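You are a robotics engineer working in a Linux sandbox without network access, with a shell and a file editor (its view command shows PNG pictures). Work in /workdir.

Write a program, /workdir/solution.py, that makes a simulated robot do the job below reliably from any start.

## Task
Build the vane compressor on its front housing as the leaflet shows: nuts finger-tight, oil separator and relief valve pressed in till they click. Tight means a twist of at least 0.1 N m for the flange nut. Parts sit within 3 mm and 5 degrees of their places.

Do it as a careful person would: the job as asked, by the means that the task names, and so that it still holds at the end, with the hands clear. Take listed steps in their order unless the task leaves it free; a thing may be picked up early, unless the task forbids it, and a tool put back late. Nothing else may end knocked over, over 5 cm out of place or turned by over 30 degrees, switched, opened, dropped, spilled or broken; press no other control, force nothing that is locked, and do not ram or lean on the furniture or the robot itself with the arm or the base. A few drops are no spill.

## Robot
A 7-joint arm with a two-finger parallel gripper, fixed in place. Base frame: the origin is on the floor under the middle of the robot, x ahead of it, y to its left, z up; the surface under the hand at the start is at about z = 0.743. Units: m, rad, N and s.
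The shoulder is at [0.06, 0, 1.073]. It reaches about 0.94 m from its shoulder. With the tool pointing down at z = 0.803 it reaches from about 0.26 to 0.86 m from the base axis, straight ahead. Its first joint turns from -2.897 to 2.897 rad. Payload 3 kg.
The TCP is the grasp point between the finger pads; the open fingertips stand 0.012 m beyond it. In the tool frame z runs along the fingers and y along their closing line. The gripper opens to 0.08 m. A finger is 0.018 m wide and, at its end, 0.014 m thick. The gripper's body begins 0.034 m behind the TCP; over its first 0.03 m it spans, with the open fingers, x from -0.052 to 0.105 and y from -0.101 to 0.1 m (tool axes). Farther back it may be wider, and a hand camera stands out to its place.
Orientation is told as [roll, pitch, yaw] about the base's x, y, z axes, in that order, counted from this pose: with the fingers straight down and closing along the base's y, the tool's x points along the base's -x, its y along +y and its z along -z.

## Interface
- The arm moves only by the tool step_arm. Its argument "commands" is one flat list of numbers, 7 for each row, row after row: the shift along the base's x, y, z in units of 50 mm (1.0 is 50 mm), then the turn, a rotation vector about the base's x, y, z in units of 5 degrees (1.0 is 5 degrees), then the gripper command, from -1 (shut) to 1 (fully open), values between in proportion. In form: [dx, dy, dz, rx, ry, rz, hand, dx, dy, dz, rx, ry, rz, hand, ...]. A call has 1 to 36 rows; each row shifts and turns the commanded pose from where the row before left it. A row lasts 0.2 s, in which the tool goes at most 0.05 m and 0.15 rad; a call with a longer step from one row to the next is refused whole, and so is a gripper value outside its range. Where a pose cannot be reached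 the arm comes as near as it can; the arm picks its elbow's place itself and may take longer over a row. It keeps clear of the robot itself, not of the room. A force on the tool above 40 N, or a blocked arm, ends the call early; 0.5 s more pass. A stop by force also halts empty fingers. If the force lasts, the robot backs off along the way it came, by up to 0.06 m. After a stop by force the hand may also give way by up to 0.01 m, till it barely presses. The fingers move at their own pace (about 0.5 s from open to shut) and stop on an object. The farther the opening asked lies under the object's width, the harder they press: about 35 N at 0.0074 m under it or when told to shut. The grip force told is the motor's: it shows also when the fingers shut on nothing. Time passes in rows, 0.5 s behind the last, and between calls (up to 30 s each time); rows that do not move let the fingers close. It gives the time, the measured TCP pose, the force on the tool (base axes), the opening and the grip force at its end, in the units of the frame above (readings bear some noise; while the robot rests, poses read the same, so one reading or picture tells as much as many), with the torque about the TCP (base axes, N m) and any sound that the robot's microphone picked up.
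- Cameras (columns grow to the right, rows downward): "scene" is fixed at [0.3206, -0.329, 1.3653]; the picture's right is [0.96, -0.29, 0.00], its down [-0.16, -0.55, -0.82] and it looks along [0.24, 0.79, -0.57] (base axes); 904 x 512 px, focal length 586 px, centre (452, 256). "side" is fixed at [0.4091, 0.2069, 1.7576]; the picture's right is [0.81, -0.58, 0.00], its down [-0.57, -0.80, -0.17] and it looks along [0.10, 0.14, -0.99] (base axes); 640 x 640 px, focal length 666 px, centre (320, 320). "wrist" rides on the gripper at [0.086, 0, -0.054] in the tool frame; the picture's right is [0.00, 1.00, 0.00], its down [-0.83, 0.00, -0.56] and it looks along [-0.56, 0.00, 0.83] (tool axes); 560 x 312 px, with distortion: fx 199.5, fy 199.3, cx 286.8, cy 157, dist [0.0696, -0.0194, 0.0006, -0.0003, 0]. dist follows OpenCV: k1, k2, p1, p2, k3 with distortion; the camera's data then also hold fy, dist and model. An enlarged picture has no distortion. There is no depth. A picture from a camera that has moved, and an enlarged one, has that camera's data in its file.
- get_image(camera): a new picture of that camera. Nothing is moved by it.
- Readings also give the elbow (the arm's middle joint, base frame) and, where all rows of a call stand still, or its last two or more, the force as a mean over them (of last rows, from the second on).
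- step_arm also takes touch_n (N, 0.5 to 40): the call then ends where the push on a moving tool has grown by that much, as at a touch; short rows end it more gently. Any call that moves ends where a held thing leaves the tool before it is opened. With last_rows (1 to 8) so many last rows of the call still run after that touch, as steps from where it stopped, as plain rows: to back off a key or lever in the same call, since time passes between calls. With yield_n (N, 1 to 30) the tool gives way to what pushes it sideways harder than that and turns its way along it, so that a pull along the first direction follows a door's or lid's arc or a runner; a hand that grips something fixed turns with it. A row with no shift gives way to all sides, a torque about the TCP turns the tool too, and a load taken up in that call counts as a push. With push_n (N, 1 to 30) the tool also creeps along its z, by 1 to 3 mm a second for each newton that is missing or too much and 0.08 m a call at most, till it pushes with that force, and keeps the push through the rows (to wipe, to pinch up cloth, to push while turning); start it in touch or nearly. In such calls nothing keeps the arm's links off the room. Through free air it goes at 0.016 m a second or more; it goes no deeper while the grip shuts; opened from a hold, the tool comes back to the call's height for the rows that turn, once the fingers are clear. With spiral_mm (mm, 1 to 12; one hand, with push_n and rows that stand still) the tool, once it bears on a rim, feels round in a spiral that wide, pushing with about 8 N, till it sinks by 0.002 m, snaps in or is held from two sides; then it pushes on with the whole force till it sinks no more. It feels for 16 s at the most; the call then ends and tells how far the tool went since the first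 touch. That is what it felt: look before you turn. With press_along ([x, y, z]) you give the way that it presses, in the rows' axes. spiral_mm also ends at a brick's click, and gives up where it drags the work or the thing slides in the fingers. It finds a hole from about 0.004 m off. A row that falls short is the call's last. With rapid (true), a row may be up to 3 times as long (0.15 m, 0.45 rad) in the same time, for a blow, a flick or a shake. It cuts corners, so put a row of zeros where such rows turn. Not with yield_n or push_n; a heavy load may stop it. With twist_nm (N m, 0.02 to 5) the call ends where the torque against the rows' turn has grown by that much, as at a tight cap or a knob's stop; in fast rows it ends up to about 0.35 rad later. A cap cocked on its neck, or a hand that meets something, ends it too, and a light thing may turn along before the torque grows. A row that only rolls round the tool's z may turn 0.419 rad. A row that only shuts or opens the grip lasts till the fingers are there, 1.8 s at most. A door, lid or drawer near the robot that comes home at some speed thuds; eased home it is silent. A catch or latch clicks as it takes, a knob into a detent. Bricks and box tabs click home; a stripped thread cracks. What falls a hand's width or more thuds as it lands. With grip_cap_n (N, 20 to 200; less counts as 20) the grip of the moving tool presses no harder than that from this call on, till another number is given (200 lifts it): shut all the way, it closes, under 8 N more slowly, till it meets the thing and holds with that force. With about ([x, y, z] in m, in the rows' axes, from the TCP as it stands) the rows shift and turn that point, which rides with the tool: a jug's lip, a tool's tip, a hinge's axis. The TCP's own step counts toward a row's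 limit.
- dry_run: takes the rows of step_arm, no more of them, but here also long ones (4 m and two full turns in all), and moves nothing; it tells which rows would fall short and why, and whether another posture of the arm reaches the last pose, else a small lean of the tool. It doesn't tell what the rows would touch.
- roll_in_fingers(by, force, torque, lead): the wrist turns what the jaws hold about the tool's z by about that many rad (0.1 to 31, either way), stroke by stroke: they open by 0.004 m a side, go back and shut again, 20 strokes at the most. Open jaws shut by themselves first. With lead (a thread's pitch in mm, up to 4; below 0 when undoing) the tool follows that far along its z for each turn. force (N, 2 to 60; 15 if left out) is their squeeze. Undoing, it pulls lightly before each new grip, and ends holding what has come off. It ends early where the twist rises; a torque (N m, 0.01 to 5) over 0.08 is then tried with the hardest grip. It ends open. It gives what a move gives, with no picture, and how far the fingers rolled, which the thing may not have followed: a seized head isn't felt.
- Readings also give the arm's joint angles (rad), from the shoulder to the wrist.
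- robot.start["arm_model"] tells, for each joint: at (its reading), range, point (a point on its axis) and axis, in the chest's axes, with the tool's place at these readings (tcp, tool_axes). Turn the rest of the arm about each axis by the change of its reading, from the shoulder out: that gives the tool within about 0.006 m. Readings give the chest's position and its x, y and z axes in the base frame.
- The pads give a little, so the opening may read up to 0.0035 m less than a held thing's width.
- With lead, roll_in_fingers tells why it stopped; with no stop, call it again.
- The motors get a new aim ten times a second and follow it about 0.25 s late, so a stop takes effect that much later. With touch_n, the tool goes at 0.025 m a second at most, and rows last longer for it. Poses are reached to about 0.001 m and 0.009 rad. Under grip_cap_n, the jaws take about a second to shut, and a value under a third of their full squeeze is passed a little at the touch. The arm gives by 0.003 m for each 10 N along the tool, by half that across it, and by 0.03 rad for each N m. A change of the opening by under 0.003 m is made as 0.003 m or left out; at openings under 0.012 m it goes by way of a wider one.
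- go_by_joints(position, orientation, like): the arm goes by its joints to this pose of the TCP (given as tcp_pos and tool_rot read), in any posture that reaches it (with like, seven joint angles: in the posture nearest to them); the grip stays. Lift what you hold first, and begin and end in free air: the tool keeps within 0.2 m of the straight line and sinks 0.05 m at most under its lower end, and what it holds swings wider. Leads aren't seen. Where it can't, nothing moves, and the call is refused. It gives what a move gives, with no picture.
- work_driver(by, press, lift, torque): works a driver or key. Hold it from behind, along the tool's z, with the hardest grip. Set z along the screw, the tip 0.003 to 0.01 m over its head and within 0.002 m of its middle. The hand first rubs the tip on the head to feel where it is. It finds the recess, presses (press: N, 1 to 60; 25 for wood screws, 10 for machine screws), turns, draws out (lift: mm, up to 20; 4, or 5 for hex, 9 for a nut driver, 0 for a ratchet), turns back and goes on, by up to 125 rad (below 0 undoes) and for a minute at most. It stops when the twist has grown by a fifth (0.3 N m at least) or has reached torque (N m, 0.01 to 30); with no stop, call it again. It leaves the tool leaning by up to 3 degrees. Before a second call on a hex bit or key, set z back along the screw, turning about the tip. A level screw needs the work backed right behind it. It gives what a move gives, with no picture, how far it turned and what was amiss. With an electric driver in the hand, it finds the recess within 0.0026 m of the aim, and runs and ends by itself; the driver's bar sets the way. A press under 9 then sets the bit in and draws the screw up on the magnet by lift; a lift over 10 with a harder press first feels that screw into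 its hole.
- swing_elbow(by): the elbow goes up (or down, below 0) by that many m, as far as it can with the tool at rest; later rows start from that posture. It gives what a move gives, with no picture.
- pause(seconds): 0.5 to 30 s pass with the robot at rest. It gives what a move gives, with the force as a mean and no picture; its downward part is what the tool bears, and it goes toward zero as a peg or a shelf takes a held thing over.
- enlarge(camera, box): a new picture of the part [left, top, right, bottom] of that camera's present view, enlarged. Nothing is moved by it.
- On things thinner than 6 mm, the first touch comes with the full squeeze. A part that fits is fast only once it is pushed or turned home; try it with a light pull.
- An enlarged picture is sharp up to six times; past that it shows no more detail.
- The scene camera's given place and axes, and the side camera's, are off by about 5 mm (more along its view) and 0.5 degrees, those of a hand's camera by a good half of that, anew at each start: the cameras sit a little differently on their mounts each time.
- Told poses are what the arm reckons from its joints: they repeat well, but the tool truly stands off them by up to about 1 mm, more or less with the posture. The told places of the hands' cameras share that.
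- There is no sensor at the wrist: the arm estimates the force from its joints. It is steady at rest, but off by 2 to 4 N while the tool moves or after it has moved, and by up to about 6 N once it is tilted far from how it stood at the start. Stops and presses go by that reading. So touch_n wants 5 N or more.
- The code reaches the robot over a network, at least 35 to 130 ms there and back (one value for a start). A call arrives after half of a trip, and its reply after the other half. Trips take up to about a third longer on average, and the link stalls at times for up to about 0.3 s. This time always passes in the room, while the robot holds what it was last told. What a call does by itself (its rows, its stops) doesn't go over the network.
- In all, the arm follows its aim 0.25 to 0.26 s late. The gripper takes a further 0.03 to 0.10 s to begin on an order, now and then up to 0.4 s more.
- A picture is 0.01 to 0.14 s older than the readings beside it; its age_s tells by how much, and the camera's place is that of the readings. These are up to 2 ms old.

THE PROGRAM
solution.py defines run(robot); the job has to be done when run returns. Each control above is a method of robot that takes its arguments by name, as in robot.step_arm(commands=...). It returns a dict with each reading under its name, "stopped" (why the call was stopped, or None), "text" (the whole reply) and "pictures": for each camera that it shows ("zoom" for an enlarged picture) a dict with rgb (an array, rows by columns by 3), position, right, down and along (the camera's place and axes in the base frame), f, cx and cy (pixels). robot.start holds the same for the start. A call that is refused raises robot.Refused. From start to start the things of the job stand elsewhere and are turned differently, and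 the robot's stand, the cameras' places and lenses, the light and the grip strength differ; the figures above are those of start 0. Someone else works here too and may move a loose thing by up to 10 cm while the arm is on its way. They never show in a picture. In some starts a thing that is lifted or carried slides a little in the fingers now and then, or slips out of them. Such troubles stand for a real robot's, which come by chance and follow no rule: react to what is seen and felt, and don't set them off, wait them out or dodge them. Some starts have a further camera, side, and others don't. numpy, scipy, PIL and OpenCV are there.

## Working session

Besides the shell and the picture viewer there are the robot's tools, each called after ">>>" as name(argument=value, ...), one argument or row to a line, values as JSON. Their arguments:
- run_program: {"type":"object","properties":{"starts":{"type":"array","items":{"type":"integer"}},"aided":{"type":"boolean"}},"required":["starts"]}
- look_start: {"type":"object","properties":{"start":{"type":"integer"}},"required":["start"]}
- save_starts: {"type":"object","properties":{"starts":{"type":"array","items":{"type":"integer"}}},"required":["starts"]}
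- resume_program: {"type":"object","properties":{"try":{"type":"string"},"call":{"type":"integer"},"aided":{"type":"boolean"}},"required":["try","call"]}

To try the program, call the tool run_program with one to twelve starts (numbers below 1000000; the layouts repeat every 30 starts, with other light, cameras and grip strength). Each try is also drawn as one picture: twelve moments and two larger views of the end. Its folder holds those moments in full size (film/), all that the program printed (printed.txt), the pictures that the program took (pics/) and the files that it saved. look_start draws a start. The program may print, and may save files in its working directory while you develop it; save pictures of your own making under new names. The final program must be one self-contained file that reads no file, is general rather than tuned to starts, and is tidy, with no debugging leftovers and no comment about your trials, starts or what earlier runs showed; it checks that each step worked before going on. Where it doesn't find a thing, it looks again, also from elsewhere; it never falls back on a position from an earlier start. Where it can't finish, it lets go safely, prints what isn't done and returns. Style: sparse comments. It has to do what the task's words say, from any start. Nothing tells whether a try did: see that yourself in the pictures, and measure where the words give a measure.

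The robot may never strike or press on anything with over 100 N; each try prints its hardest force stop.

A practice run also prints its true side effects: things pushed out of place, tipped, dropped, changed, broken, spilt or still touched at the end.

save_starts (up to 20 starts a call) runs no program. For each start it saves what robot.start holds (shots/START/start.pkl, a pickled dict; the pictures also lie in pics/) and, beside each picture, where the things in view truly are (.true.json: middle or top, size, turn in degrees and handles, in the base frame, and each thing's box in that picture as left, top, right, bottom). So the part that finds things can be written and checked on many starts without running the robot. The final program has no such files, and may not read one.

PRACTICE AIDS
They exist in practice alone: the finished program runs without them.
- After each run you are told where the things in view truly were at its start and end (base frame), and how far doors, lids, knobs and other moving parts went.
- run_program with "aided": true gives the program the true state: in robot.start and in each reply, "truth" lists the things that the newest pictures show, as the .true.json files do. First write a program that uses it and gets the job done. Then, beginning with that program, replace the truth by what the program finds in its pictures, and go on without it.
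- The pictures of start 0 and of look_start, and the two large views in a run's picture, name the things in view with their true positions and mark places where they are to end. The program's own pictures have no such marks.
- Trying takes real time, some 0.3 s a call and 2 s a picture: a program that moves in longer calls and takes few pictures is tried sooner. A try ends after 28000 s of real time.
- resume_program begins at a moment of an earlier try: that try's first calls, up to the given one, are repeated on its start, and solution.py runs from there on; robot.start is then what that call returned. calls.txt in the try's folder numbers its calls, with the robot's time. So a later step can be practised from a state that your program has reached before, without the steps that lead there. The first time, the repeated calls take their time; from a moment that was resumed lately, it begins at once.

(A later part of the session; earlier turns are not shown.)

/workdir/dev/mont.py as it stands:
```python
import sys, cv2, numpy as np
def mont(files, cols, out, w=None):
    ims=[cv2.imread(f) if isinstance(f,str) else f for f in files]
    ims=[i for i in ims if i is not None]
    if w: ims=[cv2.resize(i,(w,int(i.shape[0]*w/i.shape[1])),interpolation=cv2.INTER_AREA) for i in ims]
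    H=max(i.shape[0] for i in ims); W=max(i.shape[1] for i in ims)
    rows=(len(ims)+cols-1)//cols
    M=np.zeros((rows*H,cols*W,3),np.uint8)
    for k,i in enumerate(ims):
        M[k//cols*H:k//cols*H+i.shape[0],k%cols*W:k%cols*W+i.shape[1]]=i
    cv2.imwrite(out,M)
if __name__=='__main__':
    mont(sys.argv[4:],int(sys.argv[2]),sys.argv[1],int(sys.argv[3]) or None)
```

View /tmp/m2.png

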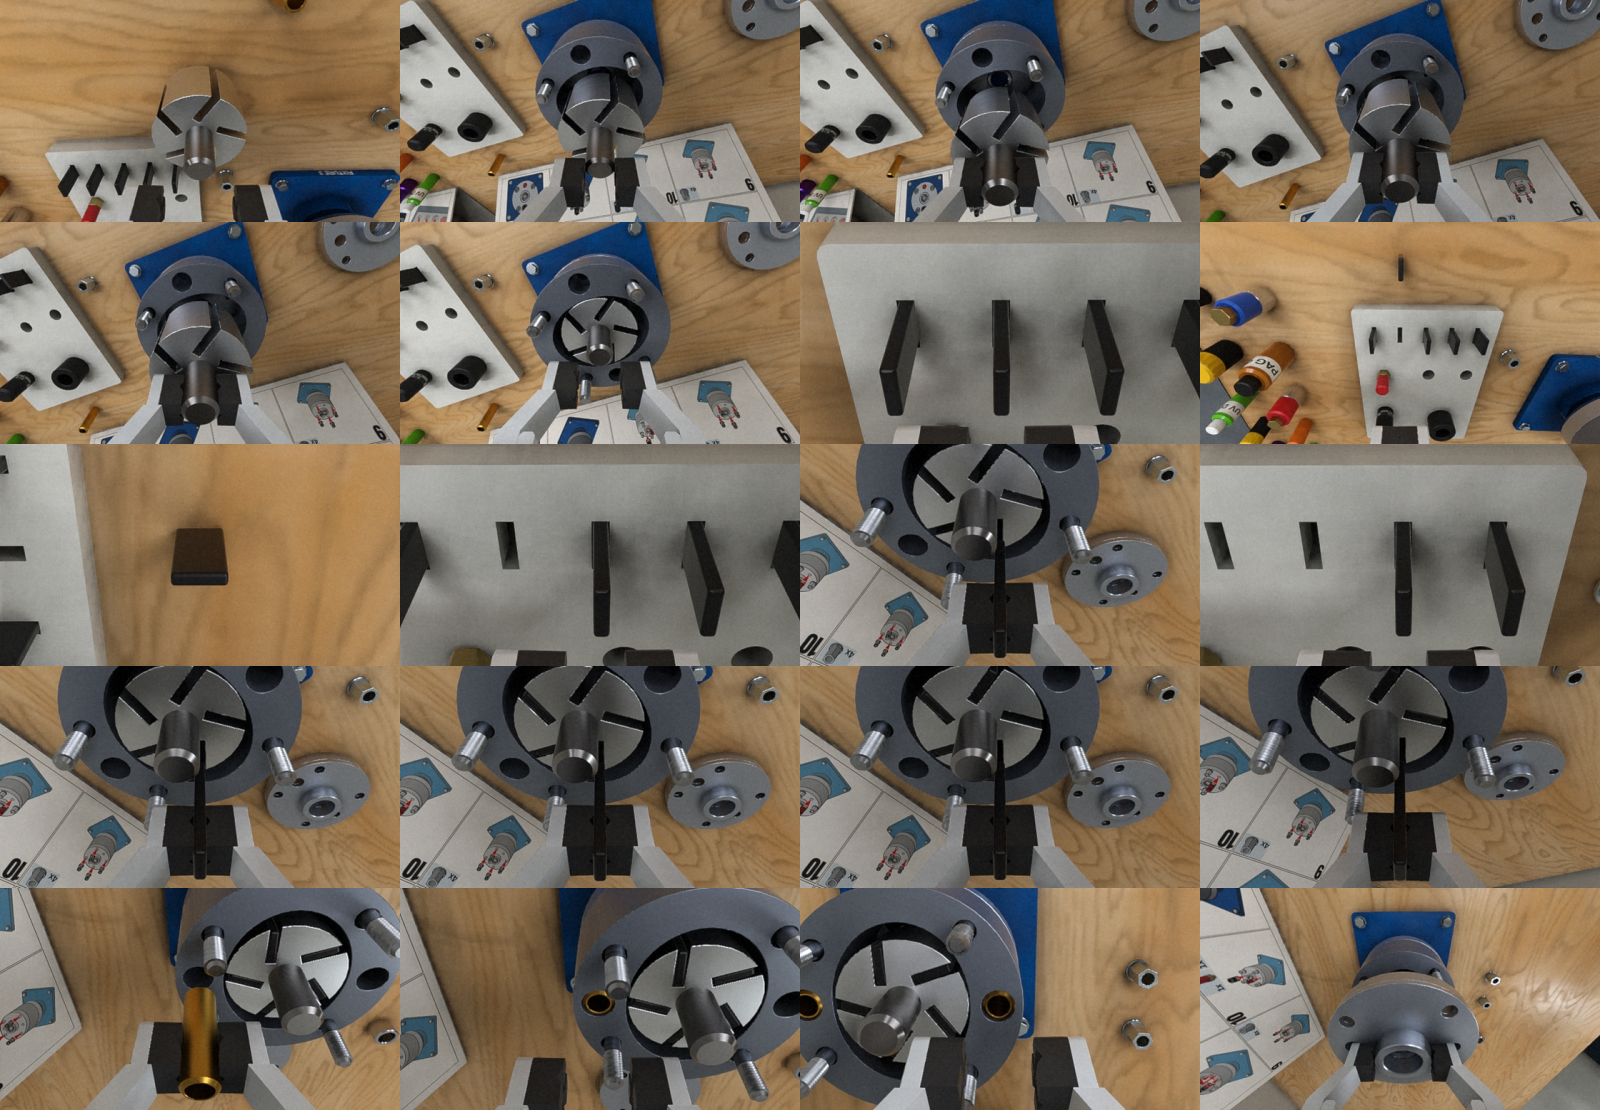

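```bash
cd /workdir; cat src/c_vision.py; sed -n 1,40p dev/t37.py
```

```text
# ---------------------------------------------------------------- vision

RESTING = np.array([30, 30, 0.01, 1e-5, 1e-5, 1.0])
SIDEWAYS = np.array([0.01, 30, 0.01, 1e-5, 1e-5, 1.0])
LEVEL = np.array([30, 30, 20, 1e-5, 1e-5, 1.0])
LOOSE = np.array([30, 30, 8, 0.3, 0.3, 1.0])
FIXED = np.full(6, 1e-5)
BINS = 8
BEECH = np.array([160.0, 122, 76])


class Camera:
    """What sets a camera apart: mount corrects its told pose, gain its colours."""

    def __init__(self, picture):
        self.mount = np.eye(4)
        pixels = np.asarray(picture['rgb'], float).reshape(-1, 3)
        wood = pixels[(pixels[:, 0] > 1.4 * pixels[:, 2]) & (pixels[:, 1] > 40)]
        self.gain = BEECH / np.median(wood, axis=0) if len(wood) > 2000 else np.ones(3)


class View:
    """One undistorted picture; screens are (shape, pose) pairs that stand in its way."""

    def __init__(self, picture, camera, screens=()):
        self.camera = camera
        self.rgb = (picture['rgb'] * camera.gain).astype(np.float32)
        self.told = shift(*np.array(picture['position']) * 1000)
        axes = np.column_stack([picture[k] for k in ('right', 'down', 'along')])
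        self.told[:3, :3] = Rotation.from_matrix(axes).as_matrix()
        self.f, self.centre = picture['f'], np.array([picture['cx'], picture['cy']]) - 0.5
        self.extent = np.array(self.rgb.shape[1::-1])
        self.screens = list(screens)

    @property
    def pose(self):
        return self.told @ self.camera.mount

    @property
    def eye(self):
        return self.pose[:3, 3]

    def project(self, points):
        q = apply(inv(self.pose), points)
        return q[..., :2] / np.maximum(q[..., 2:], 1) * self.f + self.centre

    def shows(self, pixels, margin=2):
        return ((pixels > margin) & (pixels < self.extent - 1 - margin)).all(-1)

    def at_height(self, pixel, z):
        ray = self.pose[:3, :3] @ np.append((pixel - self.centre) / self.f, 1)
        return self.eye + ray * (z - self.eye[2]) / min(ray[2], -1e-3)

    def pixel_size(self, point):
        return max(apply(inv(self.pose), point)[2], 1) / self.f

    @cached_property
    def gradients(self):
        return structure(self.rgb, 0.8)

    @cached_property
    def paints(self):
        return paint_maps(cv2.GaussianBlur(self.rgb, (0, 0), 0.7)).astype(np.float16)

    @cached_property
    def wood(self):
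        size = int(self.f / 25) | 1
        return cv2.morphologyEx((self.paints[WOOD] > 0.5).astype(np.uint8), cv2.MORPH_OPEN, np.ones((size, size)))

    def stray_paint(self, paint, screens):
        """Where the picture shows this paint on none of the known things."""
        known = np.zeros(self.rgb.shape[:2], np.uint8)
        patches = [(shape.skin[shape.skin[:, 6] == paint, :3], pose) for shape, pose in screens]
        for points, pose in patches + [(shape.feelers, pose) for shape, pose in self.screens]:
            if len(points):
                cv2.fillConvexPoly(known, cv2.convexHull(self.project(apply(pose, points)).astype(np.int32)), 1)
        return cv2.GaussianBlur(self.paints[paint] * (1 - 0.75 * cv2.dilate(known, np.ones((5, 5)))), (0, 0), 1.5)

    @lru_cache(6)
    def layers(self, level):
        """Edge maps by direction, then paint maps, of the picture shrunk by sqrt(2) ** level."""
        scale = 2 ** (-level / 2)
        rgb = cv2.resize(self.rgb, None, fx=scale, fy=scale, interpolation=cv2.INTER_AREA)
        tensor = structure(rgb, 0.5)
        maps = np.array([edge_strength(tensor, polar(1, np.pi * k / BINS)) for k in range(BINS)], np.float32)
        maps = np.array([cv2.GaussianBlur(m / (m + 5), (0, 0), 0.6) for m in maps])
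        maps -= 0.5 * np.roll(maps, BINS // 2, 0)
        return np.concatenate([maps, paint_maps(rgb)])

    def features(self, shape, pose, screens=None):
        """Edge and skin samples of a shape that this view can see, in the shape's frame."""
        eye = apply(inv(pose), self.eye)
        edges, skin = shape.aspect(eye)
        rays = unit(skin[:, :3] - eye)
        mirrored = rays - 2 * skin[:, 3:6] * (rays * skin[:, 3:6]).sum(1, keepdims=True)
        # Steel looks grey only where it mirrors the ceiling.
        skin = skin[(skin[:, 6] != STEEL) | (mirrored @ pose[2, :3] > 0.2)]
        if screens is not None:
            points = apply(pose, np.vstack([outline(edges, eye), skin[:, :3]]))
            points += unit(self.eye - points) * 1.5
            seen = self.shows(self.project(points))
            for other, where in self.screens + list(screens):
                seen[seen] = ~other.hides(apply(inv(where), points[seen]), apply(inv(where), self.eye))
            edges, skin = edges[seen[:len(edges)]], skin[seen[len(edges):]]
        return edges, skin

    def trace(self, edges, pose):
        """Points, pixels and pixel normals of edge samples."""
        points = apply(pose, outline(edges, apply(inv(pose), self.eye)))
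        pixels = self.project(points)
        along = unit(self.project(points + 0.1 * edges[:, 3:6] @ pose[:3, :3].T) - pixels)
        return points, pixels, along[:, ::-1] * [1, -1]

    def probe(self, pixels, normals, spread):
        """Offset to the picture's edges near each pixel, and how well they agree with it."""
        steps = np.arange(-np.ceil(5 * spread) - 1, np.ceil(5 * spread) + 2) / 2
        at = (pixels[:, None] + normals[:, None] * steps[:, None]).astype(np.float32)
        tensor = cv2.remap(self.gradients, at[..., 0], at[..., 1], cv2.INTER_CUBIC)
        g = edge_strength(tensor, normals[:, None])
        left, mid, right = g[:, :-2], g[:, 1:-1], g[:, 2:]
        offset = steps[1:-1] + np.clip(0.25 * (right - left) / np.maximum(2 * mid - left - right, 1e-3), -1, 1)
        weight = (mid > left) * (mid >= right) * mid ** 2 / (mid ** 2 + 9) * np.exp(-0.5 * (offset / spread) ** 2)
        pull = weight ** 2 * np.sqrt(mid)
        return (pull * offset).sum(1) / (pull.sum(1) + 1e-9), weight.max(1)


def structure(rgb, blur):
    image = cv2.GaussianBlur(np.sqrt(rgb + 6) * 16, (0, 0), blur)
    gx, gy = (cv2.Scharr(image, -1, *d, scale=1 / 32) for d in ((1, 0), (0, 1)))
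    return np.dstack([(gx * gx).sum(2), (gx * gy).sum(2), (gy * gy).sum(2)])


def edge_strength(tensor, normal):
    xx, xy, yy = np.moveaxis(tensor, -1, 0)
    across = xx * normal[..., 0] ** 2 + 2 * xy * normal[..., 0] * normal[..., 1] + yy * normal[..., 1] ** 2
    return np.sqrt(np.maximum(across - 3 * abs(xx + yy - across), 0))


def paint_maps(rgb):
    r, g, b = np.moveaxis(np.log(rgb + 6), -1, 0)
    value, warm, red = rgb.max(2), r - b, r - g
    grey = ramp(warm, 0.55, 0.35) * ramp(warm, -0.7, -0.45)
    return np.array([
        grey * ramp(value, 30, 50),
        ramp(value, 80, 55) * ramp(warm, 1.2, 0.85) * ramp(warm, -0.8, -0.5),
        ramp(red, 0.7, 1.0) * ramp(g - b, 0.7, 0.4),
        ramp(g - b, 0.7, 0.95) * ramp(red, -0.1, 0.05),
        ramp(warm, -0.5, -0.9),
        grey * ramp(value, 60, 90),
        ramp(warm, 0.35, 0.5) * ramp(g - b, 0.95, 0.8) * ramp(red, 0.6, 0.5) * ramp(red, 0.08, 0.16)
        * ramp(value, 35, 50)], np.float32)


def refine(shape, pose, views, slack=RESTING, frame=np.eye(4), screens=(), spread=1.5, camera=None):
    """Draws the shape onto the pictures' edges. slack: how far it may shift and turn, in the axes of frame."""
    axes = frame[:3, :3]
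    prior = 1 / np.r_[slack, [3, 3, 4, 0.01, 0.01, 0.01]] ** 2
    moved = np.zeros(12)
    for k, width in enumerate(np.r_[np.geomspace(spread, 0.25, 9), 0.2, 0.2]):
        if k % 4 == 0:
            samples = [view.features(shape, pose, screens)[0] for view in views]
        pivot = apply(pose, shape.middle)
        normal, rhs = np.diag(prior), -prior * moved
        for view, edges in zip(views, samples):
            if len(edges) < 5:
                continue
            points, pixels, normals = view.trace(edges, pose)
            sigma = np.clip(width / view.pixel_size(pivot), 0.8, 16)
            offset, weight = view.probe(pixels, normals, sigma)
            q = apply(inv(view.pose), points)
            in_camera = np.c_[normals, -(normals * q[:, :2]).sum(1) / q[:, 2]] * view.f / q[:, 2:]
            in_base = in_camera @ view.pose[:3, :3].T
            jacobian = np.c_[in_base @ axes, np.cross(points - pivot, in_base) @ axes,
                             np.c_[-in_camera, np.cross(in_camera, q)] * (camera is not None)]
            weight = weight * edges[:, 7] / sigma ** 2
            normal += jacobian.T @ (jacobian * weight[:, None])
            rhs += jacobian.T @ (offset * weight)
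        step = np.linalg.solve(normal, rhs)
        moved += step
        pose = shift(*pivot + axes @ step[:3]) @ turn(axes @ step[3:6]) @ shift(*-pivot) @ pose
        if camera:
            camera.mount = camera.mount @ shift(*step[6:9]) @ turn(step[9:])
    return pose


def evidence(shape, pose, views, screens=()):
    """Shares of the shape's edges and paint that the pictures confirm, and the share of it in sight."""
    sums = np.zeros(5)
    for view in views:
        edges, skin = view.features(shape, pose, screens)
        sums[4] += view.features(shape, pose)[0][:, 7].sum()
        if len(edges):
            _, pixels, normals = view.trace(edges, pose)
            spread = np.clip(0.22 / view.pixel_size(apply(pose, shape.middle)), 0.8, 8)
            sums[:2] += view.probe(pixels, normals, spread)[1] @ edges[:, 7], edges[:, 7].sum()
        u, v = np.round(view.project(apply(pose, skin[:, :3]))).astype(int).T
        sums[2:4] += view.paints[skin[:, 6].astype(int), v, u].sum(dtype=float), len(skin)
    return sums[0] / (sums[1] + 3), sums[2] / (sums[3] + 0.5), sums[1] / (sums[4] + 1)


def match(shape, pose, views, screens=()):
    edges, paint, _ = evidence(shape, pose, views, screens)
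    return edges * (0.3 + 0.7 * ramp(paint, 0.1, 0.6))


def lenient_match(shape, pose, views, screens):
    """The mean match, if each picture may show the shape about a millimetre off."""
    fits = [refine(shape, pose, [view], screens=screens, spread=0.8) for view in views]
    fits = [fit if norm(apply(fit, shape.middle) - apply(pose, shape.middle)) < 1.5 else pose for fit in fits]
    return np.mean([match(shape, fit, [view], screens) for fit, view in zip(fits, views)])


def bare_share(points, views, screens=()):
    """For each point, the share of pictures that show the bare table there; a half where none shows it."""
    bare, seen = np.zeros((2, len(points)))
    for view in views:
        pixels = view.project(points)
        shown = view.shows(pixels)
        for shape, pose in view.screens + list(screens):
            shown[shown] = ~shape.hides(apply(inv(pose), points[shown]), apply(inv(pose), view.eye))
        u, v = np.round(pixels[shown]).astype(int).T
        bare[shown] += view.wood[v, u]
        seen += shown
    return (bare + 0.1) / (seen + 0.2)


def scan(shape, view, stances, around, reach):
    """Slides the shape, in each stance (a pose over the origin), across the picture; best poses first."""
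    height = np.mean([apply(s, shape.middle)[2] for s in stances])
    middle = view.at_height(view.extent / 2, height)
    wanted = np.clip(shape.size / 45, 0.55, 6.0)
    level = max(0, round(2 * np.log2(wanted / view.pixel_size(middle))))
    scale = 2 ** (-level / 2)
    half = int(np.clip(min(0.05, 9 / shape.size) * view.f * scale, 3, 16))
    pad = 2 * half + 1
    layers = np.pad(view.layers(level), ((0, 0), (pad, pad), (pad, pad)))
    _, rows, columns = layers.shape
    slides = lattice(*[np.arange(-half, half + 1)] * 2)
    offsets = slides @ [1, columns]
    stances = [s for k in range(4) for s in stances[k::4]]
    found = []
    for pixel in lattice(*[np.arange(half, n * scale + half, pad) / scale for n in view.extent]):
        spot = view.at_height(pixel, height)
        size = view.pixel_size(spot) / scale
        if norm(spot[:2] - around[:2]) > reach + 2 * half * size:
            continue
        u, v = (pixel * scale).astype(int) + pad
        r = int(half + 0.5 * shape.size / size)
        if layers[BINS + shape.paint, max(v - r, 0):v + r, max(u - r, 0):u + r].sum() < 0.03 * (shape.size / size) ** 2:
            continue
        best, top = [], 0
        for count, stance in enumerate(stances):
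            if count > 3 + len(stances) / 4 and top < 0.3:
                break
            centre = apply(stance, shape.middle)
            pose = shift(*view.at_height(pixel, centre[2]) - centre) @ stance
            edges, skin = view.features(shape, pose)
            edges, skin = edges[::len(edges) // 130 + 1], skin[:30]
            _, pixels, normals = view.trace(edges, pose)
            layer = np.r_[np.round(heading(normals.T) / np.pi * BINS) % BINS, BINS + skin[:, 6]]
            pixels = np.vstack([pixels, view.project(apply(pose, skin[:, :3]))])
            cells = np.clip(np.round((pixels + 0.5) * scale - 0.5) + pad, half, [columns - half - 1, rows - half - 1])
            index = (layer * rows * columns + cells @ [1, columns]).astype(int)
            weights = np.r_[edges[:, 7] / (edges[:, 7].sum() + 1), np.full(len(skin), 0.3 / (len(skin) + 1))]
            scores = weights.astype(np.float32) @ layers.take(index[:, None] + offsets)
            k = scores.argmax()
            top = max(top, scores[k])
            spot = view.at_height(pixel + slides[k] / scale, centre[2])
            if norm(spot[:2] - around[:2]) < reach:
                best.append((scores[k], spot, shift(*spot - centre) @ stance))
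        found += sorted(best, key=lambda c: -c[0])[:6]
    chosen = []
    for score, spot, pose in sorted(found, key=lambda c: -c[0]):
        rivals = [p for s, p in chosen if norm(spot - s) < 0.3 * shape.size]
        if score > 0.22 and len(rivals) < 4 and all(norm(between(pose, p)) > 0.6 for p in rivals):
            chosen.append((spot, pose))
            yield pose


def headings(shape, stance, fold=1):
    """The stance at every heading that looks different."""
    span = np.ptp(apply(stance, shape.skin[:300, :3])[:, :2], axis=0).max()
    count = int(np.ceil(min(60, span * 1.5) / fold)) if fold else 1
    return [spin(2 * np.pi * k / count / max(fold, 1)) @ stance for k in range(count)]


def upright(shape, z):
    return headings(shape, shift(z=z), shape.fold)


def best_of(scored):
    return max(scored, key=lambda c: c[0], default=(0, None))


def detect(shape, view, stances, around, reach, slack=RESTING, screens=(), keep=4, allowed=lambda pose: True):
    """Scored poses of the shape in one picture, best first."""
    poses = [refine(shape, p, [view], slack, screens=screens, spread=max(1.0, shape.size / 35))
             for p in itertools.islice(filter(allowed, scan(shape, view, stances, around, reach)), keep)]
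    return sorted(((match(shape, p, [view], screens), p) for p in poses), key=lambda c: -c[0])


def detect_askew(shape, views, spots, screens):
    """Scored poses, at any slant near one of the spots, in which the shape covers stray paint of its colour."""
    maps = [view.stray_paint(shape.paint, screens) for view in views]
    skin = shape.skin[shape.skin[:, 6] == shape.paint][:120]
    middle, random = skin[:, :3].mean(0), np.random.default_rng(0)

    def cover(points, normals=None):
        total = 0
        for view, stray in zip(views, maps):
            pixels = view.project(points)
            u, v = np.moveaxis(np.clip(np.round(pixels).astype(int), 0, view.extent - 1), -1, 0)
            facing = 1 if normals is None else abs((normals * unit(view.eye - points)).sum(-1))
            total = total + (stray[v, u] - 0.6) * facing * view.shows(pixels)
        return total

    votes, found = cover(spots), []
    while votes.max() > 0 and len(found) < 30:
        spot = spots[votes.argmax()]
        votes[norm(spots - spot, axis=1) < 0.7 * shape.size] = 0
        turns, places = Rotation.random(60, random_state=0).as_matrix(), np.tile(spot, (60, 1))
        scores = np.full(60, -np.inf)
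        for step in np.geomspace(6, 0.5, 150):
            new_turns = Rotation.from_rotvec(random.normal(0, step / 20, (60, 3))).as_matrix() @ turns
            new_places = places + random.normal(0, step / 2, (60, 3))
            axes = new_turns.transpose(0, 2, 1)
            new = cover((skin[:, :3] - middle) @ axes + new_places[:, None], skin[:, 3:6] @ axes).sum(1)
            better = new > scores
            turns[better], places[better], scores[better] = new_turns[better], new_places[better], new[better]
        for k in np.argsort(-scores)[:5]:
            pose = shift(*places[k]) @ turn(Rotation.from_matrix(turns[k]).as_rotvec()) @ shift(*-middle)
            pose = refine(shape, pose, views, LOOSE, screens=screens, spread=2.5)
            found.append((match(shape, pose, views, screens), pose))
    return found
from lib import *
SH={s.name:s for s in list(globals().values()) if isinstance(s,Shape)}
def pk(f):
    d=pickle.load(open(f,'rb')); c=Camera.__new__(Camera); c.mount,c.gain=d['mount'],d['gain']
    v=View.__new__(View); v.camera=c; v.rgb=(cv2.imdecode(d['raw'],1)*c.gain).astype(np.float32); v.told,v.f,v.centre=d['told'],d['f'],d['centre']
    v.extent=np.array(v.rgb.shape[1::-1]); v.screens=[(SH[n],p) for n,p in d['own']]
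    return v,[(SH[n],p) for n,p in d['items']],[(SH[n],p) for n,p in d['screens']]
def cases(name,kind,runs='0[23]*'):
    for f in sorted(glob.glob(f'/workdir/runs/{runs}/v*_{kind}.pkl')):
        try:
            d=pickle.load(open(f,'rb'))
            if d['items'] and d['items'][0][0]==name: yield f,*pk(f)
        except Exception as e: pass
if __name__=='__main__':
    ims=[]
    for f,v,items,sc in cases('relief valve','hover','03*'):
        tool=v.screens[0][1].copy(); tool[:3,3]=(v.screens[0][1][:3,3]+v.screens[1][1][:3,3])/2
        if tilt(tool@DOWN)>0.05: continue
        nominal=nearest_twin(VALVE,tool@inv(shift(z=35.5)@DOWN),items[0][1])
        fr=spin(heading(tool[:3,1])-np.pi/2); sl=np.array([1e-3,1,5,1e-5,1e-5,1e-5])
        a=refine(VALVE,nominal,[v],sl,fr,sc); b=refine(VALVE,a,[v],sl+[3,0,0,0,.2,0],fr,sc); c=refine(VALVE,a,[v],sl+[0,0,0,0,0,.2],fr,sc)
        print(f[14:30],*[f'{evidence(VALVE,p,[v],sc)[0]:.2f} {(apply(p,VALVE.middle)-apply(nominal,VALVE.middle))@fr[:3,:3]} {between(nominal,p)@fr[:3,:3]/DEG}' for p in (a,b,c)])
        if 'start43/v072' in f or 'start41' in f:
            u=v.project(apply(a,VALVE.middle)).astype(int)*4
            ims+=[draw(v,[(VALVE,p)],4,sc)[u[1]-280:u[1]+340,u[0]-180:u[0]+180] for p in (a,b)]
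    cv2.imwrite('/tmp/m.png',np.hstack(ims))
```

```bash
cd /workdir; python3 - <<'E'
import cv2,numpy as np
o=[]
for k in ('371','391','385'):
    im=cv2.imread(f'runs/037_start21/pics/{k}_zoom.png'); print(im.shape)
    im=(255*(im/255.)**0.55).astype(np.uint8)
    o.append(cv2.resize(im,(900,500)))
cv2.imwrite('/tmp/m1.png',np.vstack(o[:2]))
E
```

```text
(312, 560, 3)
(312, 560, 3)
(312, 560, 3)
```

View /tmp/m1.png

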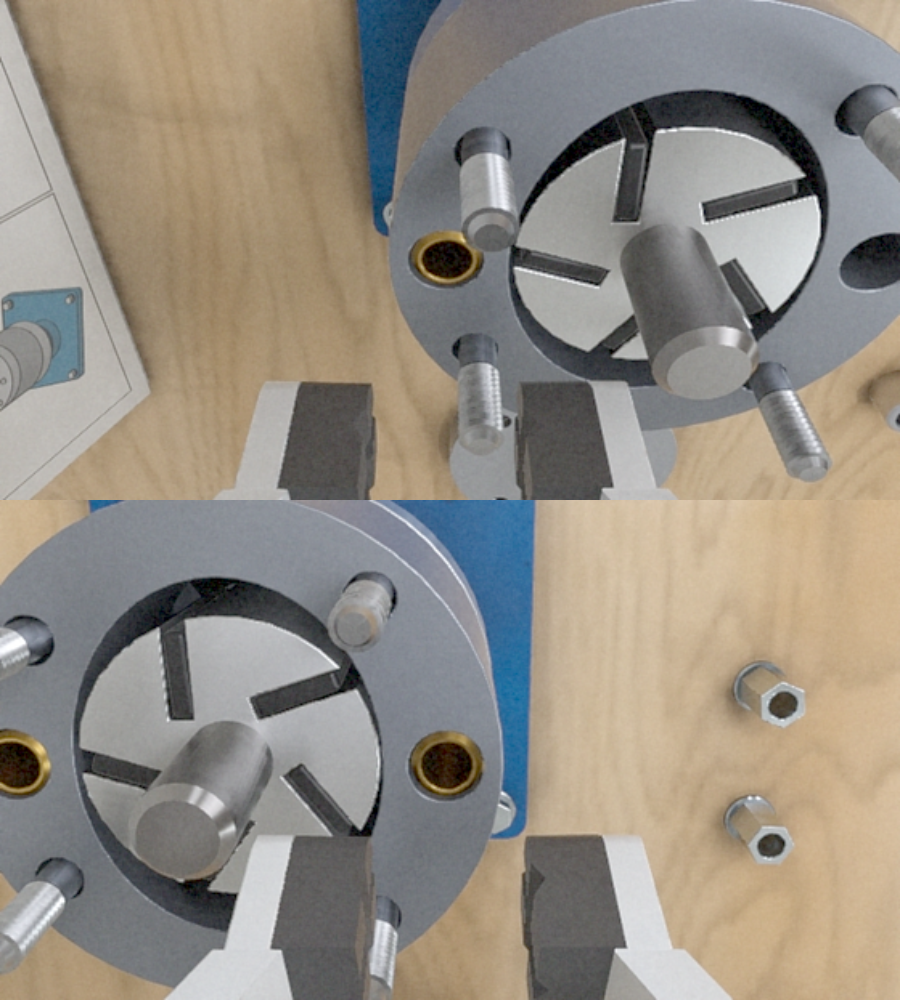

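```bash
cd /workdir/dev; cat lib.py; cat ../src/g_plan.py
```

```text
import os
os.environ['OMP_NUM_THREADS']=os.environ['OPENBLAS_NUM_THREADS']='1'
import glob, json, sys, time, pickle
sys.path.insert(0,'/workdir/dev')
for _f in sorted(glob.glob('/workdir/src/*.py')): exec(compile(open(_f).read(),_f,'exec'))
from mont import mont
np.set_printoptions(suppress=True,linewidth=200,precision=2)
def load(fn,cam=None):
    d=json.load(open(fn[:-4]+'.json')); d['rgb']=cv2.imread(fn)[...,::-1].copy(); v=View(d,cam or Camera(d)); v.fn=fn; return v
def draw(v,items,k=1,screens=(),text=''):
    im=cv2.resize(np.clip(v.rgb[...,::-1],0,255).astype(np.uint8),None,fx=k,fy=k,interpolation=cv2.INTER_CUBIC)
    for i,(shape,pose) in enumerate(items):
        e,s=v.features(shape,pose,screens)
        for u in v.trace(e,pose)[1]: cv2.circle(im,tuple(int(x) for x in np.clip(((u+.5)*k-.5)*16,-1e6,1e6)),9,[(0,255,0),(255,0,255),(255,255,0),(0,0,255)][i%4],-1,cv2.LINE_AA,4)
    if text: cv2.putText(im,text,(4,16),0,.5,(0,0,0),3); cv2.putText(im,text,(4,16),0,.5,(0,255,255),1)
    return im
def desc(p): return f"({p[0,3]:.1f},{p[1,3]:.1f},{p[2,3]:.1f}) yaw {heading(p[:,0])/DEG:.1f} tilt {np.arccos(np.clip(p[2,2],-1,1))/DEG:.1f}"
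M0=shift(1.1,-1.41,3.76)@turn(-np.array([.12,.08,.49])*.01)
def truth(n):
    out={}
    for f in glob.glob(f'/workdir/shots/{n}/pics/*.true.json'):
        for t in json.load(open(f))['things']: out[(t['name'],tuple(t['centre']))]=t
    return list(out.values())
CAM=np.array([[0,-0.8266,-0.5628,84.77],[1,0,0,-.3],[0,-0.5628,0.8266,-55.2],[0,0,0,1]])
def wload(fn,mount,gap=80):
    v=load(fn,mount); v.tool=v.told@inv(CAM); v.screens=fingers(v.tool,gap); return v
def survey_views(n):
    d=sorted(glob.glob(f'/workdir/runs/01[34]_start{n}'))[-1]; mount=load(sorted(glob.glob(d+'/pics/*zoom.png'))[12]).camera
    vs=[wload(f,mount) for f in sorted(glob.glob(d+'/pics/*zoom.png'))]
    k=8 if '013' in d else 7
    return load(d+'/pics/000_scene.png'),mount,vs[:k],[v for v in vs[k:] if v.f>260],[v for v in vs[k:] if v.f<=260]
def tune(make,p,steps,cases,slack,rounds=2,mounts=False,screens=lambda c:(),spread=1):
    base=make(**p)
    def mk(q):
        s=make(**q); s.__dict__['skin']=base.skin; return s
    def sc(s):
        tot=np.zeros(2)
        for c in cases:
            for v in c[1]:
                e,_=v.features(s,c[0],screens(c))
                if len(e)<3: continue
                _,px,nr=v.trace(e,c[0]); tot+=v.probe(px,nr,max(.8,.15/v.pixel_size(c[0][:3,3])))[1].sum(),len(e)
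        return tot[0]/tot[1]
    for r in range(rounds):
        s=mk(p)
        for c in cases: c[0]=refine(s,c[0],c[1],slack,spread=spread,camera=c[1][0].camera if mounts else None,screens=screens(c))
        for k,st in steps.items():
            xs=p[k]+st*np.arange(-4,5)/(1+r); ys=np.array([sc(mk({**p,k:x})) for x in xs]); p[k]=float(xs[np.convolve(np.pad(ys,1,'edge'),[.5,1,.5],'valid').argmax()])
            if r==0: print('  ',k,round(p[k],2),(ys-ys.min())*100)
        print({k:round(v,2) for k,v in p.items()},round(sc(mk(p)),3),flush=True)
    return p
def note(*a): print(*a,flush=True)

def load_view(path):
    import pickle, cv2
    d = pickle.load(open(path, 'rb'))
    shapes = {s.name: s for s in globals().values() if isinstance(s, Shape)}
    cam = Camera.__new__(Camera); cam.mount, cam.gain = d['mount'], d['gain']
    t = d['told']
    pic = dict(rgb=cv2.imdecode(d['raw'], 1), position=t[:3, 3] / 1000, right=t[:3, 0], down=t[:3, 1], along=t[:3, 2], f=d['f'], cx=d['centre'][0] + .5, cy=d['centre'][1] + .5)
    un = lambda l: [(shapes[n], p) for n, p in l]
    return View(pic, cam, un(d['own'])), un(d['items']), un(d['screens'])


# ---------------------------------------------------------------- grasps

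PAD_HALF = 8.8
LEAST_OPENING = 12.5
MOST_LEAN = 48 * DEG
STEEP = (0, 10, 20, 30, 45)
ANY_PITCH = STEEP + (55, 65, 90, 135, 155, 180)
Grasp = namedtuple('Grasp', 'cost pose width')
Plan = namedtuple('Plan', 'cost part grasp tool opening seat release')


def pinches(width, span, floors, at=np.eye(4), breadth=0.0, overhangs=(), pitches=ANY_PITCH, cost=0.0):
    """Grasps that close along y on a strip that runs along z.

    floors: how near the pads come to the part's far end; overhangs: how far they reach past the strip's middle.
    """
    strip = lattice(np.linspace(-0.4, 0.4, 3) * breadth, [0], np.arange(*span, 0.5))
    for pitch in sorted({sign * p * DEG for p in pitches for sign in (1, -1)}):
        extent = PAD_HALF * (abs(np.cos(pitch)) + abs(np.sin(pitch)))
        offsets = [0] + [sign * (extent - o) for o in overhangs for sign in (1, -1) if o < extent]
        for offset, floor in itertools.product(offsets, floors):
            height = floor + extent if abs(pitch) < 2 else span[1] - floor - extent
            pad = shift(offset, 0, height) @ turn(EY * pitch) @ DOWN
            contact = (abs(apply(inv(pad), strip)) < PAD_HALF).all(1).sum() / 6
            if contact > 2:
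                weakness = (0.07 * max(12 - contact, 0) + 2 / contact + 0.04 * abs(offset)
                            + 0.03 * max(floor - max(span[1] - 21, floors[0]), 0))
                yield Grasp(cost + abs(pitch) + weakness, at @ pad @ shift(z=PAD_HALF - FINGERTIP), width)


@cache
def grasps(shape):
    walls = [(16.8, spin(a) @ shift(y=41.5) @ spin(b)) for a in (np.pi / 2, -np.pi / 2) for b in (0, np.pi)]
    walls += [(22.8, spin(a) @ shift(y=38.5) @ spin(b)) for a in (0, np.pi) for b in (0, np.pi)]
    families = {
        BEARING: [pinches(24, (1, 14.6), (1.5, 4.5), overhangs=(10,))],
        CYLINDER: [pinches(width, (0, 40), (21, 26), at, pitches=STEEP, cost=width / 60) for width, at in walls],
        ROTOR: [pinches(16, (78, 102), (81, 85), spin(k * 14.4 * DEG), pitches=STEEP + (65, 90)) for k in range(5)]
        + [pinches(54.5, (38, 77), (47,), spin(k * 14.4 * DEG), pitches=(65, 90, 115), cost=1) for k in range(5)],
        VANE: [pinches(4, (1, 38.5), (12, 18, 27), breadth=14, overhangs=(6.5, 5)),
               pinches(16, (1, 38.5), (12, 18), spin(np.pi / 2), 2.2, (1.5,), cost=0.5)],
        SLEEVE: [pinches(13, (1, 38.4), (12, 18, 24), overhangs=(5.3,))],
        PLATE: [pinches(36, (14, 25.5), (15.5,), spin(k * 15 * DEG), pitches=STEEP) for k in range(24)],
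        NUT: [pinches(13.5, (2.5, 18), (1.5, 7), breadth=7, overhangs=(5.8,)),
              pinches(17, (0, 2.5), (-5,), pitches=(135, 155, 180))],
        VALVE: [pinches(14, (18, 36.5), (12, 23, 28), spin(k * 15 * DEG), overhangs=(5.8,)) for k in range(4)],
        SEPARATOR: [pinches(22, (8, 41.5), (14, 23, 28), overhangs=(9.5,))]}[shape]
    if shape.size < 60:
        _, half, length = shape.high
        across_ends = shift(0, -half, length / 2) @ turn(-EX * np.pi / 2)
        families.append(pinches(length, (0, 2 * half), (half / 4,), across_ends, 10, (4,), STEEP, cost=1))
    return sorted(itertools.chain(*families), key=lambda g: g.cost)


def rolled_level(shape, pose):
    """The pose of a part on its side, rolled so that its y is level if it is round or rolls as the fingers close."""
    rolls = (shape.fold == 0 or shape is NUT) and abs(pose[2, 2]) < 0.98
    return pose @ spin(np.arctan2(pose[2, 1], pose[2, 0])) if rolls else pose


def alike(a, b):
    """Whether two tool poses put the fingers in about the same places."""
    step = inv(a) @ b
    return norm(step[:3, 3]) < 8 and min(abs(step[1, 1]), step[2, 2]) > 0.96


class Seat:
    """Where a part goes, in its host's frame.

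    mouth: the height over the seat at which the part begins to enter; depths: how far it is led in before
    it is let go, the deepest first; guide: the thing by which the camera finds the seat.
    """

    def __init__(self, shape, host, local, mouth, depths, guide=None):
        self.shape, self.host, self.local = shape, host, local
        self.mouth, self.depths, self.guide = mouth, depths, guide or host

    @property
    def pose(self):
        return self.host.pose @ self.local

    def depth(self, pose):
        return self.mouth + (apply(self.pose, self.shape.middle) - apply(pose, self.shape.middle))[2]

    def placements(self, grasp):
        """(cost, pose) pairs in which the part can be let go."""
        poses = [self.pose @ twin for twin in self.shape.twins()]
        if self.shape is NUT:
            square = tilt(grasp @ DOWN) < 4 * DEG and norm(grasp[:2, 3]) < 2.2 and np.cos(6 * heading(grasp[:3, 0])) > 0
            poses = [pose for pose in poses if square and posture(pose @ grasp)[2] > 0]
        return [(0.01 * (self.depths[0] - depth), shift(z=self.mouth - depth) @ pose)
                for depth in self.depths for pose in poses]


class Spot:
    """A free place on the table, where a part is set down to be taken anew.

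    lie: the way in which a lying part is to point, counted from the arm's reach.
    """
    depths, guide = (-2,), None

    def __init__(self, shape, point, lie):
        self.shape, self.point, self.lie = shape, point, lie

    def depth(self, pose):
        return self.point[2] - self.shape.lowest(pose)

    def placements(self, grasp):
        shape = self.shape
        rocks = {BEARING: (0, 12, 24), NUT: (0, 10, 20), VANE: (), VALVE: (), SEPARATOR: ()}.get(shape, (0,))
        stances = [(angle * DEG, spin(k * 15 * DEG) @ turn(grasp[:3, 1] * sign * angle * DEG))
                   for angle in rocks for sign in (1, -1) for k in range(24)]
        if shape in FALLEN:
            hinge = EX if abs(grasp[2, 1]) > 0.9 else grasp[:3, 1]
            # A vane on its edge is let go at a slant, so that it tips over flat.
            rolls = (25, -25) if shape is VANE and abs(hinge[1]) > 0.9 else (0,)
            for angle, sign, roll in lattice((90, 115) if shape is NUT else (90,), (1, -1), rolls):
                lying = turn(hinge * sign * angle * DEG) @ spin(roll * DEG)
                stances.append((2 + angle * DEG, spin(heading(self.point) + self.lie - heading(lying[:3, 2])) @ lying))
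        poses = [(cost, shift(*self.point - apply(s, shape.middle) * [1, 1, 0] - EZ * shape.lowest(s)) @ s)
                 for cost, s in stances]
        return [(cost + drop, shift(z=drop) @ pose) for cost, pose in poses for drop in (0, 4, 8, 12)]


class Planner:
    """Chooses poses for the hand. thwarted holds those in which it has just failed to take a part."""

    def __init__(self, arm, bench):
        self.arm, self.bench = arm, bench
        self.thwarted = []

    def crowding(self, tool, gap, part, path=(np.eye(4),)):
        """The cost of what stands close to the hand along a path; infinite if the hand has no room."""
        costs = []
        for step in path:
            rooms = []
            for rise, least in ((0, 0.2), (3, 1.2), (9, 1.2), (25, 1.2)):
                rooms.append(self.bench.hand_room(shift(z=rise) @ step @ tool, gap, [part]))
                if rooms[-1] < least or strain(step @ tool) > 1:
                    return np.inf
            clutter = self.bench.clutter_room(step @ tool, gap)
            costs.append(0.6 * ramp(rooms[1], 3.5, 1.2) + 0.4 * ramp(rooms[2], 9, 2)
                         + 1.5 * ramp(clutter, 25, 5) + 8 * (clutter < 3))
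        return max(costs)

    def easiest(self, options, gaps, part, budget=np.inf, path=(np.eye(4),)):
        """Of (cost, tool) options and (cost, gap) openings the best that the arm can take, as (cost, tool, gap)."""
        ranked, now = [], sum(posture(self.arm.aim)[1:])
        for cost, tool in options:
            repeats = sum(alike(tool, other) for other in self.thwarted)
            if -tool[2, 2] > np.cos(MOST_LEAN) and abs(tool[2, 1]) < 0.55 and strain(tool) < 0.98 and repeats < 2:
                lean, azimuth, twist = posture(tool)
                effort = max(strain(tool), strain(shift(z=50) @ tool))
                ranked.append((cost + 0.5 * norm(lean) + 1.2 * effort ** 2 + abs(tool[2, 1]) + 1.5 * repeats
                               + 0.04 * abs(azimuth + twist - now) + 0.01 * (twist - MID_TWIST) ** 2, tool))
        best = budget, None, None
        for cost, tool in sorted(ranked, key=lambda r: r[0]):
            if cost > best[0] - 0.05 or self.bench.room(HAND, tool, [part]) < 1:
                continue
            for extra, gap in gaps:
                if cost + extra < best[0]:
                    total = cost + extra + self.crowding(tool, gap, part, path)
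                    if total < best[0] and not self.arm.fails_at(tool):
                        best = total, tool, gap
        return best

    def release_pose(self, part, grasp, width, seat, budget=np.inf):
        options = [(cost, pose @ grasp) for cost, pose in seat.placements(grasp)]
        gaps = [(0, max(width + 7, LEAST_OPENING)), (0.15, max(width + 4, LEAST_OPENING))]
        return self.easiest(options, gaps, part, budget)

    def choose(self, part, seat):
        shape, pose, best = part.shape, rolled_level(part.shape, part.pose), None
        for grasp in grasps(shape):
            if best and grasp.cost > (best.cost + best.grasp.cost) / 2:
                break
            if not any(-(p @ grasp.pose)[2, 2] > np.cos(MOST_LEAN) for _, p in seat.placements(grasp.pose)):
                continue
            gaps = [(0, grasp.width + 14), (0.15, grasp.width + 8), (0.6, grasp.width + 4.5)]
            options = [(0, pose @ twin @ grasp.pose) for twin in shape.twins()]
            budget = (best.cost if best else np.inf) - grasp.cost
            taking, tool, gap = self.easiest(options, gaps, part, budget)
            bodies = [(HAND, grasp.pose)] + fingers(grasp.pose, grasp.width + 2.5)
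            if tool is None or any(spacing(*body, shape, np.eye(4)) < 0 for body in bodies):
                continue
            giving, release, _ = self.release_pose(part, grasp.pose, grasp.width, seat, budget - taking)
            if release is not None:
                best = Plan(grasp.cost + taking + giving, part, grasp, tool, gap, seat, release)
        return best

    def plan(self, part, seat):
        """How to take a part so that it can be brought to the seat; None if there is no way."""
        for _ in range(15):
            plan = self.choose(part, seat)
            if not plan or self.arm.reaches(plan.tool) and self.arm.reaches(plan.release):
                return plan
        return None

    def can_take(self, part, way):
        """Whether the part can slide this way, and the hand has room to take it there."""
        shape, steps = part.shape, np.linspace(0, 1, int(norm(way) / 10) + 2)
        rooms = [self.bench.room(shape, shift(*way * share + 3 * EZ) @ part.pose, [part]) for share in steps]
        if min(rooms) < min(rooms[0], 2) - 0.2 or not self.bench.bears(shape, shift(*way) @ part.pose, [part]):
            return False
        poses = [shift(*way) @ rolled_level(shape, part.pose) @ twin for twin in shape.twins()]
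        return any(self.easiest([(0, p @ grasp.pose) for p in poses], [(0, grasp.width + 14)], part)[1] is not None
                   for grasp in grasps(shape))

    def drag(self, part, way):
        """How to draw a part along with a fingertip on its top, as tool pose and opening; None if there is no room."""
        path = [shift(*way * share) for share in np.linspace(0, 1, int(norm(way) / 12) + 2)]
        skin = apply(part.pose, part.shape.feelers) - part.centre
        top = part.centre + EZ * skin[norm(skin[:, :2], axis=1) < 13, 2].max(initial=0)
        facing = spin(heading(top - SHOULDER))
        leans = apply(facing, lattice((0, 0.15, -0.15), -np.r_[0, 0.1, 0.16:0.55:0.03, 0.6:0.85:0.07], [0]))
        plans = []
        for gap in (0, 80):
            options = []
            for yaw, lean, side in itertools.product(np.arange(36) * 10 * DEG, leans, (1, -1)):
                tool = tool_pose(np.zeros(3), yaw, lean)
                tips = apply(tool, lattice([-PAD_HALF, PAD_HALF], side * (gap / 2 + np.array([0, 14])), [FINGERTIP]))
                contact = np.average(tips, axis=0, weights=np.exp((tips[:, 2].min() - tips[:, 2]) / 3))
                if side * tool[2, 1] < 0.03:
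                    options.append((0, shift(*top - [*contact[:2], tips[:, 2].min()]) @ tool))
            plans.append(self.easiest(options, [(0, gap)], part, path=path))
        return next(((tool, gap) for _, tool, gap in sorted(plans, key=lambda p: p[0])
                     if tool is not None and self.arm.reaches(tool)), None)
```

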